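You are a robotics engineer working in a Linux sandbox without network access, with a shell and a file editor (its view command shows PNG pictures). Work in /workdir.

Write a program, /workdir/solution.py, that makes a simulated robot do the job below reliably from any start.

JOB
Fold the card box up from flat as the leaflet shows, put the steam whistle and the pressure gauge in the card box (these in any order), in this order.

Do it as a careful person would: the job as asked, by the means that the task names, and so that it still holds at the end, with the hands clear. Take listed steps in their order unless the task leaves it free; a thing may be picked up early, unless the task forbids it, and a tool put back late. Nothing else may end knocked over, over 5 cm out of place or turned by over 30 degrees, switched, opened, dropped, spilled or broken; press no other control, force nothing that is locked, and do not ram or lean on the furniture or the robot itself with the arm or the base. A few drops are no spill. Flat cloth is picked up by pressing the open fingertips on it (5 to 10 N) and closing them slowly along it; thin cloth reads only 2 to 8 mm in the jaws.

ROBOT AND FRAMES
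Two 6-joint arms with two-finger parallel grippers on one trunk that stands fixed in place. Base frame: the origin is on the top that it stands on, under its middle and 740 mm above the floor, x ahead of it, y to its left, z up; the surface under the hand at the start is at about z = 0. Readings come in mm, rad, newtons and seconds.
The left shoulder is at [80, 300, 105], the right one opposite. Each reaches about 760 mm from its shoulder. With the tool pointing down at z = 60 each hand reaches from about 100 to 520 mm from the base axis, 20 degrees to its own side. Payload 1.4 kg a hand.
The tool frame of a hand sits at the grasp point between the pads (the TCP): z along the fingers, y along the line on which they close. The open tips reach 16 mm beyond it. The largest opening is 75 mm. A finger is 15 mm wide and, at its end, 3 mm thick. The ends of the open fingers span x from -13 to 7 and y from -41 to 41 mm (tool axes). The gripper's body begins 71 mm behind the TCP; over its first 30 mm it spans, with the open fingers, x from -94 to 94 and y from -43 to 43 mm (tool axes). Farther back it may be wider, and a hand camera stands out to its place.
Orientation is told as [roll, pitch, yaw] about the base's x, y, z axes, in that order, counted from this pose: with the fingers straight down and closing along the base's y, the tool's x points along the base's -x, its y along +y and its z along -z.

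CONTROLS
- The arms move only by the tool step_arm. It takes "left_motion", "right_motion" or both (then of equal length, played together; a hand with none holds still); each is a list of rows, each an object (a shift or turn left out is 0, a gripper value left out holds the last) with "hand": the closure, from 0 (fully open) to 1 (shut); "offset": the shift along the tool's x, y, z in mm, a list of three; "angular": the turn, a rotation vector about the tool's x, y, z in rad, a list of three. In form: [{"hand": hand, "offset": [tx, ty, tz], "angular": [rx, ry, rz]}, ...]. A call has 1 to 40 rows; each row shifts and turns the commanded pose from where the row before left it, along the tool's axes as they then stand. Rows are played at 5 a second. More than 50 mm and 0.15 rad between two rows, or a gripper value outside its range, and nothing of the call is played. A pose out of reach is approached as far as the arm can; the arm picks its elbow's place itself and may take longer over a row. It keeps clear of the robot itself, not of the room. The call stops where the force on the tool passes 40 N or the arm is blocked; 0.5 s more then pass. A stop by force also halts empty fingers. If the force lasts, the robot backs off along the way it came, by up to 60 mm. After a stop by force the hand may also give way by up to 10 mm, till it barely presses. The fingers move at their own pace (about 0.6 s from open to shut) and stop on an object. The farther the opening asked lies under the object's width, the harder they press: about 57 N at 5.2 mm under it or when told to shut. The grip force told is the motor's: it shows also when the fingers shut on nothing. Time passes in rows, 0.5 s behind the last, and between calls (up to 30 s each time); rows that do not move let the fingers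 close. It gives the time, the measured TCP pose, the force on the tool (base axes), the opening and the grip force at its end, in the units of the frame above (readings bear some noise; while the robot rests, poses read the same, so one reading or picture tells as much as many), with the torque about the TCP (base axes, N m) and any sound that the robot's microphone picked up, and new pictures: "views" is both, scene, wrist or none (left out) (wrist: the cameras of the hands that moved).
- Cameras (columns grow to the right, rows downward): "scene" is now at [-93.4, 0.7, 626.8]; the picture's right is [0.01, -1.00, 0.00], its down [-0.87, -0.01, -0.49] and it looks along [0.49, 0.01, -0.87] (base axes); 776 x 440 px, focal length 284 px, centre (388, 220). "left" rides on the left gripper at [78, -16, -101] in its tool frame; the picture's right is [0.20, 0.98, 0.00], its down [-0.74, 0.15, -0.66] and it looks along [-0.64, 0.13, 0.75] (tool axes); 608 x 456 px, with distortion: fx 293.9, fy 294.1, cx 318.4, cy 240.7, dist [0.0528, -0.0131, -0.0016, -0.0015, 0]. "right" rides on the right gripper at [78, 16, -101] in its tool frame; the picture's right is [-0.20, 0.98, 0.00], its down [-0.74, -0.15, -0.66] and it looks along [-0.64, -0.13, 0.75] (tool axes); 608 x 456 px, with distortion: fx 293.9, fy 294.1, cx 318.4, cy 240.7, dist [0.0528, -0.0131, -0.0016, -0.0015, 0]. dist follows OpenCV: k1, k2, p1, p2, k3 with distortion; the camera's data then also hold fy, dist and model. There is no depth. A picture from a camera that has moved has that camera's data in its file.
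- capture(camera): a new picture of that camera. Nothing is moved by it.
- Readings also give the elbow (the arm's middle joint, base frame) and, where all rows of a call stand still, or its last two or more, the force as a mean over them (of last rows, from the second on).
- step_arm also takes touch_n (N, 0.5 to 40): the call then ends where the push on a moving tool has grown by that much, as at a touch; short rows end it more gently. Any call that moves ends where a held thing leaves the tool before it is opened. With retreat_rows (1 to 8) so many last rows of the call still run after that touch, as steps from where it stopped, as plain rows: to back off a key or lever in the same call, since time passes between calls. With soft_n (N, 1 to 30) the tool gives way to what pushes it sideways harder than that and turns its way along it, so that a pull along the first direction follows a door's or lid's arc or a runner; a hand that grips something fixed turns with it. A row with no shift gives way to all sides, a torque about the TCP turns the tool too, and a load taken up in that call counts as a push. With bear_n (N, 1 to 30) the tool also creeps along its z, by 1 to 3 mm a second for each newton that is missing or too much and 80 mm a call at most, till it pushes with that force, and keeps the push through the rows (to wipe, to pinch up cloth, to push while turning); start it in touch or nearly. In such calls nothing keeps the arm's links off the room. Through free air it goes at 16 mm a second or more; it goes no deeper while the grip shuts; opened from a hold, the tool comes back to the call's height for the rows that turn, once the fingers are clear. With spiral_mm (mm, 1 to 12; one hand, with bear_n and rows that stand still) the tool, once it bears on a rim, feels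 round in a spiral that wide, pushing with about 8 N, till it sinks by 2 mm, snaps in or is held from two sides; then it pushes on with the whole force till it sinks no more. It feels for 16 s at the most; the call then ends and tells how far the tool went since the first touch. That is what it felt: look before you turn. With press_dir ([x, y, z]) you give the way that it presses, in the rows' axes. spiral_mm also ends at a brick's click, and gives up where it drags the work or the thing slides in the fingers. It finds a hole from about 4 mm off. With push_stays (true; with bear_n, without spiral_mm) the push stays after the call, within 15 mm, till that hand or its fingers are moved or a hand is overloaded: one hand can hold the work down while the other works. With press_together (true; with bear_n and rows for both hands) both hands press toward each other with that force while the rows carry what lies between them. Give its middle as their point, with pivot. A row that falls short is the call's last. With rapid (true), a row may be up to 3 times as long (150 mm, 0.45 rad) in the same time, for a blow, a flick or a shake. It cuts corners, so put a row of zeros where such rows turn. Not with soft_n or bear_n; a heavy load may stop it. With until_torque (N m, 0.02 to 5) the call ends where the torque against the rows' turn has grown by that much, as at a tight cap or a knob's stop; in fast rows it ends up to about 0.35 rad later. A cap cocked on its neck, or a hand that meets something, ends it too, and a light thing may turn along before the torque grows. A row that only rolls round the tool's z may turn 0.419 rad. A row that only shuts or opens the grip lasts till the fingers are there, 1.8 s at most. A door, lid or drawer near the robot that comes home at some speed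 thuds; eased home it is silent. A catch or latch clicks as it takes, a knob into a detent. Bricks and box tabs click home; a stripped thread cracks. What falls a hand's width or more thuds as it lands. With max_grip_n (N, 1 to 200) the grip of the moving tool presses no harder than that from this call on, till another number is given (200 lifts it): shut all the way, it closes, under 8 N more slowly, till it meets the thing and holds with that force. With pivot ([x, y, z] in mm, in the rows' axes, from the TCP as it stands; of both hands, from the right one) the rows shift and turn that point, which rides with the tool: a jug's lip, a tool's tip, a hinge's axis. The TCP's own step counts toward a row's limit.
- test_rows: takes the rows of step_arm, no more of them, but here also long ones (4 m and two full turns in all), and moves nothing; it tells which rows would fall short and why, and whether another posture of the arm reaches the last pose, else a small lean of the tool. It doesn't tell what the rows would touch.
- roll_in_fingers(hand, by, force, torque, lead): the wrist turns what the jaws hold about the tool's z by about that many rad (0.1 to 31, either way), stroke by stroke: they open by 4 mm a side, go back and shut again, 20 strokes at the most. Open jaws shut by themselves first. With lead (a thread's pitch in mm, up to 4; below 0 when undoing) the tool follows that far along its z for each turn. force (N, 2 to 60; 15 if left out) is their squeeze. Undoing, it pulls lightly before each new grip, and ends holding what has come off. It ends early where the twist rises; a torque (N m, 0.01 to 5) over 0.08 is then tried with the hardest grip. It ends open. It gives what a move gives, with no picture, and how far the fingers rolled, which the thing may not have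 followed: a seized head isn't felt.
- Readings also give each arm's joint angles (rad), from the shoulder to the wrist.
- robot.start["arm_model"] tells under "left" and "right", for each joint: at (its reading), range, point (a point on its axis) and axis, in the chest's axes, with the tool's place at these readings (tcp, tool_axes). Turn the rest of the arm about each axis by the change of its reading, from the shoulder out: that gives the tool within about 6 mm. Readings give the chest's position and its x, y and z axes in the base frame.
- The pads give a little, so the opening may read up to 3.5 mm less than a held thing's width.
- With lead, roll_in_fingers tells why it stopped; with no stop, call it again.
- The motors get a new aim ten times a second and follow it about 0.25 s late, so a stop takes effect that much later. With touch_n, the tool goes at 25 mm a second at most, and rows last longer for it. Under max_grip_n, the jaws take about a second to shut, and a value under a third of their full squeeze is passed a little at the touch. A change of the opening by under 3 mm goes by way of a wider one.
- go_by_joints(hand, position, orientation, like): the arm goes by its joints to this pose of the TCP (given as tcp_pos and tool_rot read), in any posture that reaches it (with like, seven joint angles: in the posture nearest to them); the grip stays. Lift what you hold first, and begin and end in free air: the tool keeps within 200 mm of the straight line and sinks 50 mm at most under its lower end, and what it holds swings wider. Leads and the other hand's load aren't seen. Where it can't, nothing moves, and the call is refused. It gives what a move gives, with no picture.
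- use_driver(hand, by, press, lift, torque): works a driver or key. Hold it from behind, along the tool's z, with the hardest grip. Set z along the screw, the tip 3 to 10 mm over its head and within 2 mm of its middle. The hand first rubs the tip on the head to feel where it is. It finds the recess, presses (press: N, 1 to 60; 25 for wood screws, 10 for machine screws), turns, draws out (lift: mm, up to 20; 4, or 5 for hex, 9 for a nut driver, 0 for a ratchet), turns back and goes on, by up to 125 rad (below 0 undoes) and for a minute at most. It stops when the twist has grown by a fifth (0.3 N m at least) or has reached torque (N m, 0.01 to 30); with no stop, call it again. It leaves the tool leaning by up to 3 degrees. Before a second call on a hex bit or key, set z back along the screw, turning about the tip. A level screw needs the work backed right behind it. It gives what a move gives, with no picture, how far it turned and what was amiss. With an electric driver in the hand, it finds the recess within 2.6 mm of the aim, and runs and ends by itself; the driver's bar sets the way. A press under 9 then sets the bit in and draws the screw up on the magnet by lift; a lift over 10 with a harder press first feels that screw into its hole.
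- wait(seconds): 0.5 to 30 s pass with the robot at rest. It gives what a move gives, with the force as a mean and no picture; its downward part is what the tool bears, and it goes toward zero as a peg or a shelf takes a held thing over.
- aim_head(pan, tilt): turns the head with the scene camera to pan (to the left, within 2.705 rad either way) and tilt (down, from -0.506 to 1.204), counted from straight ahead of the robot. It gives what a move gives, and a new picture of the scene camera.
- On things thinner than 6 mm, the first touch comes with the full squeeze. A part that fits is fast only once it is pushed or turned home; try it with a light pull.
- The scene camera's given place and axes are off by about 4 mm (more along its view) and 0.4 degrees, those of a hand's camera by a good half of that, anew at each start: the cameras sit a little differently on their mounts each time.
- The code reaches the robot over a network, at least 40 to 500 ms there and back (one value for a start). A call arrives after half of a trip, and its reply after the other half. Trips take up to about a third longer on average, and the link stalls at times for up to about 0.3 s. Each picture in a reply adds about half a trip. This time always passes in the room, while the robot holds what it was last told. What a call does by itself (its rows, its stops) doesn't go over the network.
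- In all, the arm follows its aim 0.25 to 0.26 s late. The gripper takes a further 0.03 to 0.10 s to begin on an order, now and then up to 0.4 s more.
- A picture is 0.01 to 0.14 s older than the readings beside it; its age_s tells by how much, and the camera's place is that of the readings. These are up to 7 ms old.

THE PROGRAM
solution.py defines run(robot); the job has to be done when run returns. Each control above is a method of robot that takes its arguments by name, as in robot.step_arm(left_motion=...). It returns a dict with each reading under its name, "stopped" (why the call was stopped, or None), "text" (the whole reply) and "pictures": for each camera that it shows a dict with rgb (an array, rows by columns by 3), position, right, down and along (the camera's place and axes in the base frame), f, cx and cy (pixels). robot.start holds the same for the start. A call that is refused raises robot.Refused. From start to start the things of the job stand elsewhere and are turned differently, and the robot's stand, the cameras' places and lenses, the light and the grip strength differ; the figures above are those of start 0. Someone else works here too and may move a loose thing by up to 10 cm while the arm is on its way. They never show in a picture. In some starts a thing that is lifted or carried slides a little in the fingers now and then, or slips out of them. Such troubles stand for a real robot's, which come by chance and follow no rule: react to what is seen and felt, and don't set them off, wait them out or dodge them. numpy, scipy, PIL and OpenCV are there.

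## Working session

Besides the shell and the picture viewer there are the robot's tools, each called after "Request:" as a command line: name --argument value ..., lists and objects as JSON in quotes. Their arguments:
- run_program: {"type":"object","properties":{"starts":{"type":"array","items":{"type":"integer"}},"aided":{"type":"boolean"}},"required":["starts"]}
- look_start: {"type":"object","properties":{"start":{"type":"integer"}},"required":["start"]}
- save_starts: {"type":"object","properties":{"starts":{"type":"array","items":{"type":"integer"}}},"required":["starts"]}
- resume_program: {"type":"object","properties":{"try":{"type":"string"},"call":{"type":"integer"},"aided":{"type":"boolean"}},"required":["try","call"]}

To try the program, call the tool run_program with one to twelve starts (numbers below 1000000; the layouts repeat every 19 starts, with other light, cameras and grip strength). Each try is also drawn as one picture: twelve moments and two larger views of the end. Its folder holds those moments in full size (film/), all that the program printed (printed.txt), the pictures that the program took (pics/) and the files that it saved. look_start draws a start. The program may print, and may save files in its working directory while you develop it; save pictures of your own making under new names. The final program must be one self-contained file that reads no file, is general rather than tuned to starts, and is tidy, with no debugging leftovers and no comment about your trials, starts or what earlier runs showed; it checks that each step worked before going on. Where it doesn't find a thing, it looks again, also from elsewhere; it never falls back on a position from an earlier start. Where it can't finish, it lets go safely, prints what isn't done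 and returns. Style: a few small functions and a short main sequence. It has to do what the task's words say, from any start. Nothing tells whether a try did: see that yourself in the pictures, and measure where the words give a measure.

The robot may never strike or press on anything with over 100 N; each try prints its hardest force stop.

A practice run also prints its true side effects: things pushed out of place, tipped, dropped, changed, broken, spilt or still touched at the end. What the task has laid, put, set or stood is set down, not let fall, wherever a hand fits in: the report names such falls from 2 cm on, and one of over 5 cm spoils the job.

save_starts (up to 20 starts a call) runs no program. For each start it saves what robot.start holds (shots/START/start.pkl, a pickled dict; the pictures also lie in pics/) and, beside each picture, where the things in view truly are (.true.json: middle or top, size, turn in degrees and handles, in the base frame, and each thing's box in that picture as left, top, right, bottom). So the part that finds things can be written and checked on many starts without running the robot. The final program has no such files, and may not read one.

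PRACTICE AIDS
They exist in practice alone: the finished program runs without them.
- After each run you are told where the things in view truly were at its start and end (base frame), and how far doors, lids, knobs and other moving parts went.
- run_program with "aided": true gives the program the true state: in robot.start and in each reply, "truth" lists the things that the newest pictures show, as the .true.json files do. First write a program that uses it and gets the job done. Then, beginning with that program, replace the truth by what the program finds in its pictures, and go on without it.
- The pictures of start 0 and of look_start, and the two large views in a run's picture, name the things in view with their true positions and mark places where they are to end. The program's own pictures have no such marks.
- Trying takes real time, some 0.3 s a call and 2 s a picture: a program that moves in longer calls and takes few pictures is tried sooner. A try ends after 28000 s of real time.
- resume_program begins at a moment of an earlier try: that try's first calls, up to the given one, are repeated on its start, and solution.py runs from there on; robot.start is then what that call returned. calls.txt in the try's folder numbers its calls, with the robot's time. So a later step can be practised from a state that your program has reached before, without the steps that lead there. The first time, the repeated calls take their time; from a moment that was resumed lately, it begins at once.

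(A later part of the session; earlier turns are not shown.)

```bash
cd /workdir && ls && ls src dev && wc -l src/*.py dev/dbg.py dev/e27.py && cat src/a_geom.py src/b_arm.py
```

```text
__pycache__
dev
pics
runs
shots
solution.py
src
start0
dev:
base.py
dbg.py
dry.py
e1.py
e10.py
e11.py
e12.py
e13.py
e14.py
e15.py
e16.py
e17.py
e18.py
e19.py
e2.py
e20.py
e21.py
e22.py
e23.py
e24.py
e25.py
e26.py
e27.py
e3.py
e4.py
e5.py
e6.py
e7.py
e8.py
e9.py
fit0.py
hull.py
kin.py
last.sh
lib.py
mk.sh
mont.py
old_f_fold.py
v.sh
view.sh
viz.py
w.sh

src:
a_geom.py
b_arm.py
c_card.py
d_world.py
e_move.py
f_fold.py
   81 src/a_geom.py
  116 src/b_arm.py
  102 src/c_card.py
  190 src/d_world.py
  172 src/e_move.py
  307 src/f_fold.py
   87 dev/dbg.py
   84 dev/e27.py
 1139 total
import contextlib
import re

import cv2
import numpy as np
from scipy.spatial.transform import Rotation

# Lengths are in mm and forces in N. Angles are in rad, except fold angles and
# hand attitudes, which are in degrees.
LEFT, RIGHT = 1, -1
NAME = {LEFT: "left", RIGHT: "right"}
UP = np.array([0.0, 0.0, 1.0])
TOOL_DOWN = np.diag([-1.0, 1.0, -1.0])


class Trouble(Exception):
    """A step that could not be brought to its end."""


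def vec(*values):
    return np.array(values, float)


def turn(vector):
    return cv2.Rodrigues(np.asarray(vector, float))[0]


def turn_vector(matrix):
    return Rotation.from_matrix(matrix).as_rotvec()


def attitude(yaw, pitch=0.0, roll=0.0):
    """Tool axes: yaw is where the fingers' sloping side points, pitch leans the tips that way."""
    return Rotation.from_euler("xyz", [roll, -pitch, yaw], degrees=True).as_matrix() @ TOOL_DOWN


def heading_of(tool):
    return np.degrees(np.arctan2(-tool[1, 0], -tool[0, 0]))


def wrap(angle, period=2 * np.pi):
    return (angle + period / 2) % period - period / 2


class Camera:
    """A picture and the place that it was taken from."""

    def __init__(self, picture, position=None, axes=None):
        self.picture = picture
        self.rgb = picture["rgb"]
        self.position = np.array(picture["position"], float) if position is None else position
        self.axes = np.array([picture[k] for k in ("right", "down", "along")], float) if axes is None else axes
        self.focal = vec(picture["f"], picture.get("fy", picture["f"]))
        self.centre = vec(picture["cx"], picture["cy"])
        self.dist = np.array(picture.get("dist", [0] * 5), float)

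    def project(self, points):
        local = (np.asarray(points, float) - self.position) @ self.axes.T
        depth = np.maximum(local[..., 2], 1.0)
        x, y = local[..., 0] / depth, local[..., 1] / depth
        k1, k2, p1, p2 = self.dist[:4]
        r2 = np.minimum(x * x + y * y, 2.5)
        gain = 1 + k1 * r2 + k2 * r2 * r2
        bent = np.stack([x * gain + 2 * p1 * x * y + p2 * (r2 + 2 * x * x),
                         y * gain + 2 * p2 * x * y + p1 * (r2 + 2 * y * y)], -1)
        return np.where(local[..., 2:] > 5, np.clip(bent, -9, 9) * self.focal + self.centre, -1e4)

    def rays(self, pixels):
        ideal = (np.asarray(pixels, float).reshape(-1, 1, 2) - self.centre) / self.focal
        ideal = cv2.undistortPoints(ideal, np.eye(3), self.dist).reshape(-1, 2)
        return np.c_[ideal, np.ones(len(ideal))] @ self.axes

    def on_plane(self, pixels, height):
        rays = self.rays(pixels)
        return self.position + rays * ((height - self.position[2]) / np.minimum(rays[:, 2:], -1e-3))

    def inside(self, pixels, margin=4):
        size = np.array(self.rgb.shape[1::-1])
        return ((pixels > margin) & (pixels < size - 1 - margin)).all(-1)


# ---------------------------------------------------------------- arms

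JOINTS = [0, 1, 3, 4, 5, 6]
STIFFNESS = vec(80, 80, 80, 10, 10, 10) * 1000      # N mm per rad
FRICTION_LAG = np.radians([0.25, 0.58, 0.54, 0.33, 0.48, 0.43])
OPENING = 75.0
TIP = vec(0, 0, 16)                                 # middle of the fingertips' end, tool axes


class Arm:
    """Kinematics of one arm, with what it reads and what it was last told."""

    def __init__(self, start, side):
        self.side, self.name = side, NAME[side]
        model = start["arm_model"][self.name]
        chest, origin = np.array(start["chest axes"]).T, np.array(start["chest position"])
        self.home = np.array(model["at"])[JOINTS]
        self.range = np.array(model["range"])[JOINTS]
        self.points = np.array(model["point"])[JOINTS] @ chest.T + origin
        axes = np.array(model["axis"])[JOINTS] @ chest.T
        self.axes = axes / np.linalg.norm(axes, axis=1, keepdims=True)
        self.tcp = chest @ model["tcp"] + origin
        self.tool = Rotation.from_matrix(chest @ np.array(model["tool_axes"]).T).as_matrix()
        self.joints, self.aim, self.meant = self.home.copy(), self.home.copy(), self.home.copy()
        self.lag, self.trim = np.zeros(6), np.zeros(6)
        self.width, self.gap, self.force = OPENING, OPENING, np.zeros(3)
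        self.load = np.zeros((2, 3))
        self.mount, self.adrift = None, False

    def chain(self, joints):
        """TCP, tool axes, and a point and the axis of every joint."""
        rotation, shift, points, axes = np.eye(3), np.zeros(3), [], []
        for point, axis, angle in zip(self.points, self.axes, joints - self.home):
            points.append(rotation @ point + shift)
            axes.append(rotation @ axis)
            step = turn(axis * angle)
            shift = shift + rotation @ (point - step @ point)
            rotation = rotation @ step
        return rotation @ self.tcp + shift, rotation @ self.tool, np.array(points), np.array(axes)

    def tip(self, joints):
        tcp, tool = self.chain(joints)[:2]
        return tcp + tool @ TIP, tool

    def solve(self, tip, tool, joints, limits):
        """Joint angles for a pose of the fingertips, and the miss. At a joint's limit the tool's attitude yields."""
        for _ in range(30):
            tcp, now, points, axes = self.chain(joints)
            here = tcp + now @ TIP
            error = np.r_[tip - here, turn_vector(tool @ now.T)]
            jacobian, free = np.r_[np.cross(axes, here - points).T, axes.T], np.ones(6, bool)
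            for weight in (vec(1, 1, 1, 100, 100, 100), vec(1, 1, 1, 30, 30, 30)):
                scaled = jacobian * free * weight[:, None]
                step = np.linalg.solve(scaled.T @ scaled + 9 * np.eye(6), scaled.T @ (error * weight))
                free &= np.where(step > 0, joints < limits[:, 1], joints > limits[:, 0])
                if free.all():
                    break
            if np.abs(step).max() < 2e-4:
                break
            joints = np.clip(joints + step * min(1, 0.4 / np.abs(step).max()), *limits.T)
        return joints, np.linalg.norm(error * vec(1, 1, 1, 30, 30, 30))

    def give(self, joints, force, torque=(0, 0, 0)):
        """How far the soft joints must be led for the fingertips to push with a force."""
        tcp, tool, points, axes = self.chain(joints)
        return (np.cross(axes, tcp + tool @ TIP - points) @ force + axes @ torque) / STIFFNESS

    def read(self, reply):
        self.joints = np.array(reply[self.name + "_joint angles"])[JOINTS]
        self.width = reply[self.name + "_width"]
        self.force = np.array(reply[self.name + "_force"])

    def lead(self, joints, force, torque):
        """The aim that brings the joints, against their friction and softness, to these angles under this load."""
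        step = joints - self.meant
        self.lag = np.clip(self.lag + 3 * step, -FRICTION_LAG, FRICTION_LAG)
        self.trim = self.trim * np.exp(-np.abs(step).max() / 0.3)
        self.meant, self.load = joints, np.array([force, torque])
        return np.clip(joints + self.lag + self.trim + self.give(joints, force, torque), *(self.range + (0.02, -0.02)).T)

    def let_be(self):
        """After a call that was cut short, take the aim from the readings."""
        self.meant, self.aim, self.adrift = self.joints.copy(), self.joints.copy(), True
        self.lag, self.trim, self.load = np.zeros(6), np.zeros(6), np.zeros((2, 3))

    def rows_needed(self, aim):
        (p0, r0), (p1, r1) = self.chain(self.aim)[:2], self.chain(aim)[:2]
        return 1 + int(max(np.linalg.norm(p1 - p0) / 45, np.linalg.norm(turn_vector(r0.T @ r1)) / 0.14))

    def row_to(self, aim, gap):
        (p0, r0), (p1, r1) = self.chain(self.aim)[:2], self.chain(aim)[:2]
        self.aim, self.gap = aim, gap
        return {"offset": (r0.T @ (p1 - p0)).tolist(), "angular": turn_vector(r0.T @ r1).tolist(),
                "hand": float(np.clip(1 - gap / OPENING, 0, 1))}


def finger_rims(width):
    """Points along the long edges of both fingers, in tool axes."""
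    sections = np.array([(-72, -94, 27), (-42, -52, 17), (-20, -32, 8), (14, -4, 3)])
    return np.array([(x, side * (width / 2 + y), z) for z in np.arange(14, -72, -2) for side in (1, -1)
                     for x in (7, np.interp(z, *sections.T[:2])) for y in (0, np.interp(z, *sections.T[::2]))])


def hand_hulls(width):
    """Convex pieces of a hand in tool axes, the two fingers' first."""
    hulls = []
    for sections in ([(14, -4, 3), (-20, -32, 8)], [(-20, -32, 8), (-42, -52, 17), (-72, -94, 27)]):
        for side in (1, -1):
            hulls.append([(x, side * (width / 2 + y), z) for z, back, thick in sections
                          for x in (7, back) for y in (0, thick)])
    hulls.append([(x, y, z) for x in (8, -96) for y in (-50, 50) for z in (-70, -106)])
    hulls.append([(x, y, z) for x in (-12, -78) for y in (-32, 32) for z in (-106, -225)])
    hulls.append([(x, y, z) for x in (0, 108) for y in (-30, 30) for z in (-96, -132)])
    return [np.array(hull, float) for hull in hulls]
```

```bash
cd /workdir && cat src/c_card.py src/d_world.py
```

```text
# ---------------------------------------------------------------- the blank
# The box's own frame: origin under the floor's middle, x across, y along, z up.

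THICK = 3.0
HALF_WIDTH, HALF_LENGTH = 61.5, 93.2
WALL_EDGE, EAR_CREASE, TOP_CREASE, INNER_CREASE, INNER_EDGE = 109.5, 90.0, 141.3, 148.0, 194.3
NEAR, FAR = -1, 1
WALLS = [("wall", s) for s in (NEAR, FAR)]
EARS = [("ear", s, t) for t in (LEFT, RIGHT) for s in (NEAR, FAR)]
ENDS = [(part, t) for t in (LEFT, RIGHT) for part in ("outer", "top", "inner")]
HINGES = WALLS + EARS + ENDS
PANELS = ["floor"] + HINGES


def describe(panel):
    """A panel's parent, a point and the axis of its crease, its outline and its cut edges, all laid flat."""
    if panel == "floor":
        outline = [(s * HALF_WIDTH, t * HALF_LENGTH) for s, t in ((1, 1), (-1, 1), (-1, -1), (1, -1))]
        slot = [(19.5, 84.5), (19.5, 89.1), (45.2, 89.1), (45.2, 84.5), (19.5, 84.5)]
        cuts = [(vec(*slot[::s * t][i]) * (s, t), vec(*slot[::s * t][i + 1]) * (s, t))
                for s in (1, -1) for t in (1, -1) for i in range(4)]
        return None, None, None, np.array(outline), cuts
    kind, s, t = panel[0], panel[1], panel[-1]
    if kind == "wall":
        parent, mirror, cut = "floor", (s, 1), [1]
        outline = [(HALF_WIDTH, -EAR_CREASE), (WALL_EDGE, -EAR_CREASE), (WALL_EDGE, EAR_CREASE), (HALF_WIDTH, EAR_CREASE)]
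    elif kind == "ear":
        parent, mirror, cut = ("wall", s), (s, t), [1, 2, 3, 5]
        outline = [(64.9, EAR_CREASE), (107.5, EAR_CREASE), (105.4, 122.4), (91.6, 147.5), (68, 147.5), (64.9, 143.5)]
    else:
        parent, mirror, cut, y0, y1, x0, x1 = {
            "outer": ("floor", (1, t), [1, 3], HALF_LENGTH, TOP_CREASE, 63, 63),
            "top": (("outer", t), (1, t), [], TOP_CREASE, INNER_CREASE, 59.1, 58.7),
            "inner": (("top", t), (1, t), [1, 2, 3], INNER_CREASE, INNER_EDGE, 58.7, 55.9)}[kind]
        outline = [(-x0, y0), (x0, y0), (x1, y1), (-x1, y1)]
    cuts = [(outline[i], outline[(i + 1) % len(outline)]) for i in cut]
    if kind == "inner":
        tab = INNER_EDGE + 3.1
        cuts[1:2] = [((a, y), (b, y)) for a, b, y in ((55.9, 46, INNER_EDGE), (41, 24, tab), (18, -18, INNER_EDGE),
                                                     (-24, -41, tab), (-46, -55.9, INNER_EDGE))]
    cuts = [(vec(*a) * mirror, vec(*b) * mirror)[::mirror[0] * mirror[1]] for a, b in cuts]
    outline = (np.array(outline, float) * mirror)[::mirror[0] * mirror[1]]
    if kind == "wall":
        return parent, vec(s * HALF_WIDTH, 0, THICK / 2), vec(0, -s, 0), outline, cuts
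    return parent, vec(0, np.abs(outline[:, 1]).min() * t, THICK / 2), vec(t, 0, 0), outline, cuts


SHAPE = {panel: describe(panel) for panel in PANELS}


def edge_samples(spacing=4.0):
    """Points along all cut edges: their panel's number, place, and the edge's direction."""
    samples = []
    for number, panel in enumerate(PANELS):
        for a, b in SHAPE[panel][4]:
            length = np.linalg.norm(b - a)
            count = max(1, int(length / spacing))
            samples += [(number, *(a + (b - a) * (i + 0.5) / count), *((b - a) / length)) for i in range(count)]
    samples = np.array(samples)
    return samples[:, 0].astype(int), samples[:, 1:3], samples[:, 3:5]


EDGE_PANEL, EDGE_POINT, EDGE_ALONG = edge_samples()


def carried_by(panel):
    return [] if panel == "floor" else [panel] + carried_by(SHAPE[panel][0])


CARRIES = np.array([[hinge in carried_by(panel) for hinge in HINGES] for panel in PANELS])


def panel_frames(folds, rotation=np.eye(3), origin=np.zeros(3)):
    """For every panel the turn and shift that take it from the flat blank to its place."""
    frames = {"floor": (rotation, origin)}
    for panel in HINGES:
        parent, point, axis = SHAPE[panel][:3]
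        bend, (rotation, origin) = turn(axis * np.radians(folds.get(panel, 0))), frames[parent]
        frames[panel] = rotation @ bend, origin + rotation @ (point - bend @ point)
    return frames


def within(outline, points, margin=0.0):
    along = np.roll(outline, -1, 0) - outline
    along /= np.linalg.norm(along, axis=1, keepdims=True)
    offset = points[..., None, :2] - outline
    return (along[:, 0] * offset[..., 1] - along[:, 1] * offset[..., 0] > -margin).all(-1)


def hidden(frames, eye, points, owners):
    """Which points lie behind another panel, seen from the eye."""
    covered = np.zeros(len(points), bool)
    for number, panel in enumerate(PANELS):
        rotation, origin = frames[panel]
        start = (eye - origin) @ rotation - UP * THICK / 2
        end = (points - origin) @ rotation - UP * THICK / 2
        crosses = (end[:, 2] * np.sign(start[2]) < -1) & (owners != number)
        share = start[2] / np.where(crosses, start[2] - end[:, 2], 1)
        covered |= crosses & within(SHAPE[panel][3], start + (end - start) * share[:, None], 2)
    return covered


# ---------------------------------------------------------------- seeing the box

BOX, FOLDS, HEAD = slice(0, 3), slice(3, 15), slice(27, 33)
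SLACK = {LEFT: slice(15, 21), RIGHT: slice(21, 27)}


def card_coloured(rgb):
    red, green, blue = np.moveaxis(np.asarray(rgb, np.float32), -1, 0)
    return (red - green > 0.06 * red) & (green > blue) & (red > 45)


def find_edges(image, pixels, normals, reach):
    """For every pixel, how far along its normal the card's face ends, and whether it does."""
    steps = np.arange(-reach.max() - 3, reach.max() + 3.01, 0.5)
    line = pixels[:, None] + steps[:, None] * normals[:, None]
    side = normals[:, None, ::-1] * (1, -1)
    colours = sum(cv2.remap(image, (line + k * side).astype(np.float32), None, cv2.INTER_LINEAR,
                            borderMode=cv2.BORDER_REPLICATE) for k in (-1, 0, 1)) / 3
    red, steps = colours[..., 0], steps[6:-6]
    drop = (red[:, 4:-8] - red[:, 8:-4]) / (red[:, 4:-8] + 20) * card_coloured(colours[:, :-12])
    score = (np.minimum(drop, 0.5) * np.exp(-0.5 * (steps / reach[:, None]) ** 2) + 0.2 * drop)
    best, rows = np.argmax(score * (np.abs(steps) <= reach[:, None]), 1), np.arange(len(pixels))
    slope = np.pad(red[:, 5:-7] - red[:, 7:-5], ((0, 0), (1, 1)), constant_values=-1e3)
    for _ in range(3):
        best = best + np.argmax([slope[rows, best + k] for k in range(3)], 0) - 1
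    before, peak, after = (slope[rows, best + k] for k in range(3))
    shift = np.clip(0.25 * (before - after) / np.minimum(before - 2 * peak + after, -1e-6), -0.25, 0.25)
    return steps[best] + shift, drop[rows, best] > 0.13


class World:
    """A Kalman estimate of the box's place, its folds, and what the arms and the head misread."""

    def __init__(self, arms):
        self.arms = arms
        self.state = np.zeros(33)
        self.cover = np.diag(np.r_[30, 30, 0.2, [0.01] * 12, [np.radians(3)] * 12, [3] * 3, [0.006] * 3] ** 2)

    def doubt(self, part, spread):
        index = np.arange(len(self.state))[part]
        self.cover[index, index] += np.square(spread)

    def fold(self, hinge):
        return self.state[FOLDS][HINGES.index(hinge)]

    def expect(self, hinge, angle, spread):
        index = FOLDS.start + HINGES.index(hinge)
        self.state[index] = angle
        self.cover[index, :] = self.cover[:, index] = 0
        self.cover[index, index] = spread ** 2

    def frame(self, state=None):
        x, y, yaw = (self.state if state is None else state)[BOX]
        return turn(UP * yaw), vec(x, y, 0)

    def panels(self, state=None):
        state = self.state if state is None else state
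        return panel_frames(dict(zip(HINGES, state[FOLDS])), *self.frame(state))

    def true_joints(self, arm, state=None):
        return arm.joints + (self.state if state is None else state)[SLACK[arm.side]]

    def camera(self, picture, arm, state=None):
        state = self.state if state is None else state
        if arm is None:
            given, error = Camera(picture), state[HEAD]
            return Camera(picture, given.position + error[:3] @ given.axes, given.axes @ turn(error[3:] @ given.axes).T)
        tcp, tool = arm.chain(self.true_joints(arm, state))[:2]
        return Camera(picture, tcp + tool @ arm.mount[0], arm.mount[1] @ tool.T)

    def robot_mask(self, camera, viewer):
        mask = np.zeros(camera.rgb.shape[:2], np.uint8)
        for arm in self.arms.values():
            tcp, tool, points, _ = arm.chain(self.true_joints(arm))
            hulls = [hull @ tool.T + tcp for hull in hand_hulls(arm.width)]
            if arm is viewer:
                hulls = hulls[:4]
            else:
                cube = 30 * np.r_[np.eye(3), -np.eye(3)] * 1.4
                hulls += [np.r_[a + cube, b + cube] for a, b in zip(points[:4], points[1:5])]
            layer = np.zeros_like(mask)
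            for hull in hulls:
                pixels = camera.project(hull)
                if (pixels > -9999).all():
                    cv2.fillConvexPoly(layer, cv2.convexHull(pixels.astype(np.int32)), 1)
            mask |= cv2.dilate(layer, np.ones((9, 9), np.uint8))
        return mask

    def edges_in_view(self, camera, arm, state):
        """The cut edges that a camera should see: pixels, normals, and how they shift with the state."""
        frames = self.panels(state)
        rotation = np.array([frames[p][0] for p in PANELS])[EDGE_PANEL]
        origin = np.array([frames[p][1] for p in PANELS])[EDGE_PANEL]
        place = np.einsum("nij,nj->ni", rotation[..., :2], EDGE_POINT) + origin
        sight = camera.position - place
        facing = (sight * rotation[..., 2]).sum(1) / np.linalg.norm(sight, axis=1)
        place += rotation[..., 2] * THICK * (facing > 0)[:, None]
        pixels = camera.project(place)
        keep = np.flatnonzero(camera.inside(pixels) & (np.abs(facing) > 0.1))
        keep = keep[~hidden(frames, camera.position, place[keep], EDGE_PANEL[keep])]
        place, pixels, rotation = place[keep], pixels[keep], rotation[keep]
        shift = np.stack([camera.project(place + 0.1 * axis) - pixels for axis in np.eye(3)], -1) / 0.1
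        along = np.einsum("nai,nij,nj->na", shift, rotation[..., :2], EDGE_ALONG[keep])
        out = np.einsum("nai,nij,nj->na", shift, rotation[..., :2], EDGE_ALONG[keep, ::-1] * (1, -1))
        normals = along[:, ::-1] * (1, -1) / np.maximum(np.linalg.norm(along, axis=1, keepdims=True), 1e-9)
        normals *= np.sign((normals * out).sum(1))[:, None]
        gain = np.einsum("na,nai->ni", normals, shift)

        def about(points, axes):
            return np.einsum("ni,nki->nk", gain, np.cross(axes, place[:, None] - points))

        jacobian = np.zeros((len(keep), len(state)))
        jacobian[:, BOX] = np.c_[gain[:, :2], about(frames["floor"][1][None], UP[None])]
        creases = np.array([(frames[h][0] @ SHAPE[h][1] + frames[h][1], frames[h][0] @ SHAPE[h][2]) for h in HINGES])
        jacobian[:, FOLDS] = np.radians(about(creases[:, 0], creases[:, 1])) * CARRIES[EDGE_PANEL[keep]]
        if arm is None:
            jacobian[:, HEAD] = -np.c_[gain @ camera.axes.T, about(camera.position[None], camera.axes)]
        else:
            jacobian[:, SLACK[arm.side]] = -about(*arm.chain(self.true_joints(arm, state))[2:])
        return pixels, normals, jacobian, EDGE_PANEL[keep]

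    def fit(self, views, state=None):
        """Fit the state to the card's edges in (picture, arm) views; give it, its covariance and the matches."""
        images = [cv2.GaussianBlur(picture["rgb"].astype(np.float32), (0, 0), 0.7) for picture, _ in views]
        masks = [self.robot_mask(self.camera(picture, arm), arm) for picture, arm in views]
        state = (self.state if state is None else state).copy()
        prior = np.linalg.inv(self.cover)
        for limit in (40, 28, 18, 12, 8, 5, 3, 2.5, 2.5):
            found = []
            for (picture, arm), image, mask in zip(views, images, masks):
                camera = self.camera(picture, arm, state)
                pixels, normals, jacobian, owners = self.edges_in_view(camera, arm, state)
                if not len(pixels):
                    continue
                reach = np.clip(2.5 * np.sqrt(((jacobian @ self.cover) * jacobian).sum(1)), 2.5, limit)
                offset, good = find_edges(image, pixels, normals, reach)
                at = np.clip(pixels + normals * offset[:, None], 0, np.array(mask.shape[::-1]) - 1)
                good &= camera.inside(at) & (mask[at[:, 1].astype(int), at[:, 0].astype(int)] == 0)
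                free = mask[pixels[:, 1].astype(int), pixels[:, 0].astype(int)] == 0
                found.append((offset, jacobian, good, reach / 4, owners, free))
            if not found:
                return self.state, self.cover, np.zeros(len(PANELS)), np.zeros(len(PANELS))
            offset, jacobian, good, scale, owners, free = (np.concatenate(part) for part in zip(*found))
            step = np.zeros(len(state))
            for _ in range(6):
                weight = good / (scale ** 2 + (offset - jacobian @ step) ** 2) / 3
                information = prior + (jacobian.T * weight) @ jacobian
                step = np.linalg.solve(information, jacobian.T @ (weight * offset) + prior @ (self.state - state))
            state += step
        matched = good & (np.abs(offset - jacobian @ step) < 1.3)
        return (state, np.linalg.inv(information), np.bincount(owners[matched & free], minlength=len(PANELS)),
                np.bincount(owners[free], minlength=len(PANELS)))


def finger_apex(camera, guess):
    """The pixel of a fingertip's end near a guess, or None."""
    x, y = np.round(guess).astype(int)
    patch = cv2.resize(camera.rgb[y - 20:y + 30, x - 22:x + 23].astype(np.float32), None, fx=4, fy=4,
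                       interpolation=cv2.INTER_CUBIC).max(-1)
    patch = cv2.GaussianBlur(patch, (0, 0), 2)
    finger, ground = np.percentile(patch[-60:], 25), np.percentile(patch[:40], 30)
    if ground - finger < 12:
        return None
    _, labels = cv2.connectedComponents((patch < finger + 0.5 * (ground - finger)).astype(np.uint8))
    rows, columns = np.nonzero(labels == np.bincount(labels[-1], minlength=2)[1:].argmax() + 1)
    if not len(rows) or rows.min() < 8:
        return None
    end = rows < rows.min() + 8
    return vec(x - 22, y - 20) + (vec(columns[end].mean(), rows.min()) + 0.5) / 4 - 0.5


def measure_mount(arm, picture):
    """Where the hand's camera sits on the tool, put right by the open fingertips that it sees."""
    tcp, tool = arm.chain(arm.joints)[:2]
    given = Camera(picture)
    camera = Camera(picture, (given.position - tcp) @ tool, given.axes @ tool)
    arm.mount = camera.position, camera.axes
    ends = np.array([(7, side * (arm.width / 2 + 1.3), 14) for side in (-1, 1)])
    seen = [finger_apex(camera, pixel) for pixel in camera.project(ends)]
    if any(pixel is None for pixel in seen):
        return False
    jacobian = np.stack([(camera.project(ends - axis) - camera.project(ends)).ravel() for axis in np.eye(3)], 1)
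    error = (np.array(seen) - camera.project(ends)).ravel()
    shift = np.linalg.solve(jacobian.T @ jacobian + 0.1 * np.eye(3), jacobian.T @ error)
    if np.abs(error - jacobian @ shift).max() > 2 or np.linalg.norm(shift) > 9:
        return False
    arm.mount = camera.position + shift, camera.axes
    return True
```

```bash
cd /workdir && cat src/e_move.py
```

```text
# ---------------------------------------------------------------- moving

class Pose:
    """Where the fingertips go, how the hand is turned, its opening, and the force that it applies."""

    def __init__(self, tip, tool, gap=0.0, force=(0, 0, 0), torque=(0, 0, 0)):
        self.tip, self.tool, self.gap, self.force, self.torque = vec(*tip), tool, gap, vec(*force), vec(*torque)

    def moved(self, shift=(0, 0, 0), **changes):
        return Pose(**{**vars(self), "tip": self.tip + shift, **changes})

    def within(self, rotation, origin):
        return Pose(origin + rotation @ self.tip, rotation @ self.tool, self.gap,
                    rotation @ self.force, rotation @ self.torque)

    def toward(self, other, share):
        def between(name):
            return getattr(self, name) * (1 - share) + getattr(other, name) * share

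        return Pose(between("tip"), self.tool @ turn(share * turn_vector(self.tool.T @ other.tool)),
                    other.gap, between("force"), between("torque"))


class Cell:
    """The robot, moved in true poses: what the arms misread, their friction and their softness are allowed for."""

    def __init__(self, robot):
        self.robot = robot
        self.arms = {side: Arm(robot.start, side) for side in NAME}
        self.world = World(self.arms)
        self.reply = robot.start
        for arm in self.arms.values():
            arm.read(robot.start)
            measure_mount(arm, robot.start["pictures"][arm.name])

    def take(self, reply):
        self.reply = reply
        for arm in self.arms.values():
            before = arm.joints
            arm.read(reply)
            moved = np.abs(arm.joints - before)
            self.world.doubt(SLACK[arm.side], np.minimum(moved, np.radians(0.2)) + 0.025 * moved)

    def slack(self, side):
        return self.world.state[SLACK[side]]

    def meant(self, side):
        arm = self.arms[side]
        return Pose(*arm.tip(arm.meant + self.slack(side)), arm.gap, *arm.load)

    def actual(self, side):
        arm = self.arms[side]
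        return Pose(*arm.tip(arm.joints + self.slack(side)), arm.width, *arm.load)

    def at_box(self, pose):
        return pose.within(*self.world.frame())

    def to_box(self, pose):
        rotation, origin = self.world.frame()
        return pose.within(rotation.T, -rotation.T @ origin)

    def reach(self, side, poses, joints=None):
        """The joint readings along poses, and the worst miss."""
        arm, slack = self.arms[side], self.slack(side)
        limits = arm.range + slack[:, None] + (0.04, -0.04)
        path, worst = [arm.meant if joints is None else joints], 0.0
        for pose in poses:
            joints, miss = arm.solve(pose.tip, pose.tool, path[-1] + slack, limits)
            path.append(joints - slack)
            worst = max(worst, miss)
        return path[1:], worst

    def move(self, paths, step=25.0, rest=1, loosely=False, **options):
        """Lead one or both hands through their poses (base frame), by about step mm a row."""
        paths = {side: [self.meant(side)] + (path if isinstance(path, list) else [path]) for side, path in paths.items()}
        poses = {side: [] for side in paths}
        for leg in range(1, max(len(path) for path in paths.values()) + rest):
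            legs = {side: (path[min(leg - 1, len(path) - 1)], path[min(leg, len(path) - 1)]) for side, path in paths.items()}
            count = max(max(np.linalg.norm(b.tip - a.tip) / step, np.linalg.norm(b.force - a.force) / 4,
                            np.linalg.norm(turn_vector(a.tool.T @ b.tool)) / min(0.12, step / 100), 1)
                        for a, b in legs.values())
            count = int(np.ceil(count - 1e-6))
            for side, (a, b) in legs.items():
                poses[side] += [a.toward(b, (i + 1) / count) for i in range(count)]
        reached = {side: self.reach(side, poses[side]) for side in paths}
        for side, (_, miss) in reached.items():
            if miss > 6 and not loosely:
                raise Trouble(f"a pose is out of the {NAME[side]} arm's reach")
        self.play({side: [(self.arms[side].lead(joints, pose.force, pose.torque), pose.gap)
                                 for joints, pose in zip(reached[side][0], poses[side])] for side in paths},
                  loosely, **options)

    def go(self, side, poses, **options):
        """Lead one hand through poses given in the box's frame."""
        self.move({side: [self.at_box(pose) for pose in (poses if isinstance(poses, list) else [poses])]}, **options)

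    def play(self, aims, loosely, restarts=8, **options):
        """Send (joint aim, opening) lists as rows. Card that springs in the fingers ends a call, and the rest is sent anew."""
        rows, steps = {side: [] for side in aims}, []
        for step, both in enumerate(zip(*aims.values())):
            count = max(self.arms[side].rows_needed(aim) for side, (aim, _) in zip(aims, both))
            steps += [step] * count
            for side, (aim, gap) in zip(aims, both):
                arm = self.arms[side]
                rows[side] += [arm.row_to(part, gap) for part in np.linspace(arm.aim, aim, count + 1)[1:]]
        for first in range(0, len(steps), 40):
            motions = {NAME[side] + "_motion": some[first:first + 40] for side, some in rows.items()}
            self.take(self.robot.step_arm(**motions, views="none", **options))
            why = self.reply["stopped"] or ("a pose was out of reach" if any("out of reach" in key for key in self.reply) else "")
            sprung = re.search(r"row (\d+).*held thing", why)
            if sprung and restarts:
                note(self, why[:40], *aims)
                aims = {side: aims.get(side, [(arm.aim, arm.gap)] * (steps[-1] + 1))[steps[first + int(sprung[1]) - 1]:]
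                        for side, arm in self.arms.items()}
                for arm in self.arms.values():
                    arm.aim, arm.adrift = arm.joints.copy(), True
                return self.play(aims, loosely, restarts - 1, **options)
            if why:
                for arm in self.arms.values():
                    arm.let_be()
                if loosely:
                    return
                raise Trouble(why)

    def anchor(self, side):
        """In free air, make the robot's commanded pose the arm's aim again."""
        arm = self.arms[side]
        tcp, tool = arm.chain(arm.aim)[:2]
        with contextlib.suppress(self.robot.Refused):
            self.take(self.robot.go_by_joints(
                hand=arm.name, position=tcp.tolist(), like=np.insert(arm.aim, 2, 0).tolist(),
                orientation=Rotation.from_matrix(tool @ TOOL_DOWN).as_euler("xyz").tolist()))
            arm.adrift = False

    def withdraw(self, side, height=80.0):
        """Let go and draw the hand up and out of the work."""
        arm, here = self.arms[side], self.actual(side)
        if here.tip[2] < height - 15:
            opened = arm.width > 1
            upright = Pose(here.tip + UP, attitude(heading_of(here.tool), 10) if opened else here.tool, arm.width + 3 * opened)
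            loose = upright.moved(gap=min(OPENING, arm.width + 20 * opened))
            self.move({side: [upright, loose, loose.moved((height - here.tip[2]) * UP)]}, step=15, loosely=True, max_grip_n=200)
        if arm.adrift:
            self.anchor(side)

    def settle(self, side, tolerance=0.8, tries=3):
        """Work off what friction has left of a move through free air."""
        arm = self.arms[side]
        for _ in range(tries):
            if np.linalg.norm(arm.tip(arm.meant)[0] - arm.tip(arm.joints)[0]) < tolerance:
                break
            error = (arm.meant - arm.joints) * (np.abs(arm.meant - arm.joints) > 0.0012)
            onward = error * arm.lag > 0
            lag = np.where(error == 0, arm.lag, np.sign(error) * FRICTION_LAG)
            arm.trim = arm.trim + error * np.where(onward & (lag == arm.lag), 1, 0.5)
            arm.lag = lag
            self.move({side: self.meant(side)}, rest=1)

    def picture(self, side=None):
        name = NAME.get(side, "scene")
        return self.robot.capture(camera=name)["pictures"][name], self.arms.get(side)

    def look(self, *sides):
        """Bring the estimate up to date from the named hands' cameras (None: the head's)."""
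        views = [self.picture(side) for side in sides]
        state, cover, matched, expected = self.world.fit(views)
        if matched.sum() >= 25 and matched.sum() > 0.5 * expected.sum():
            self.world.state, self.world.cover = state, cover
            return True
        return False
```

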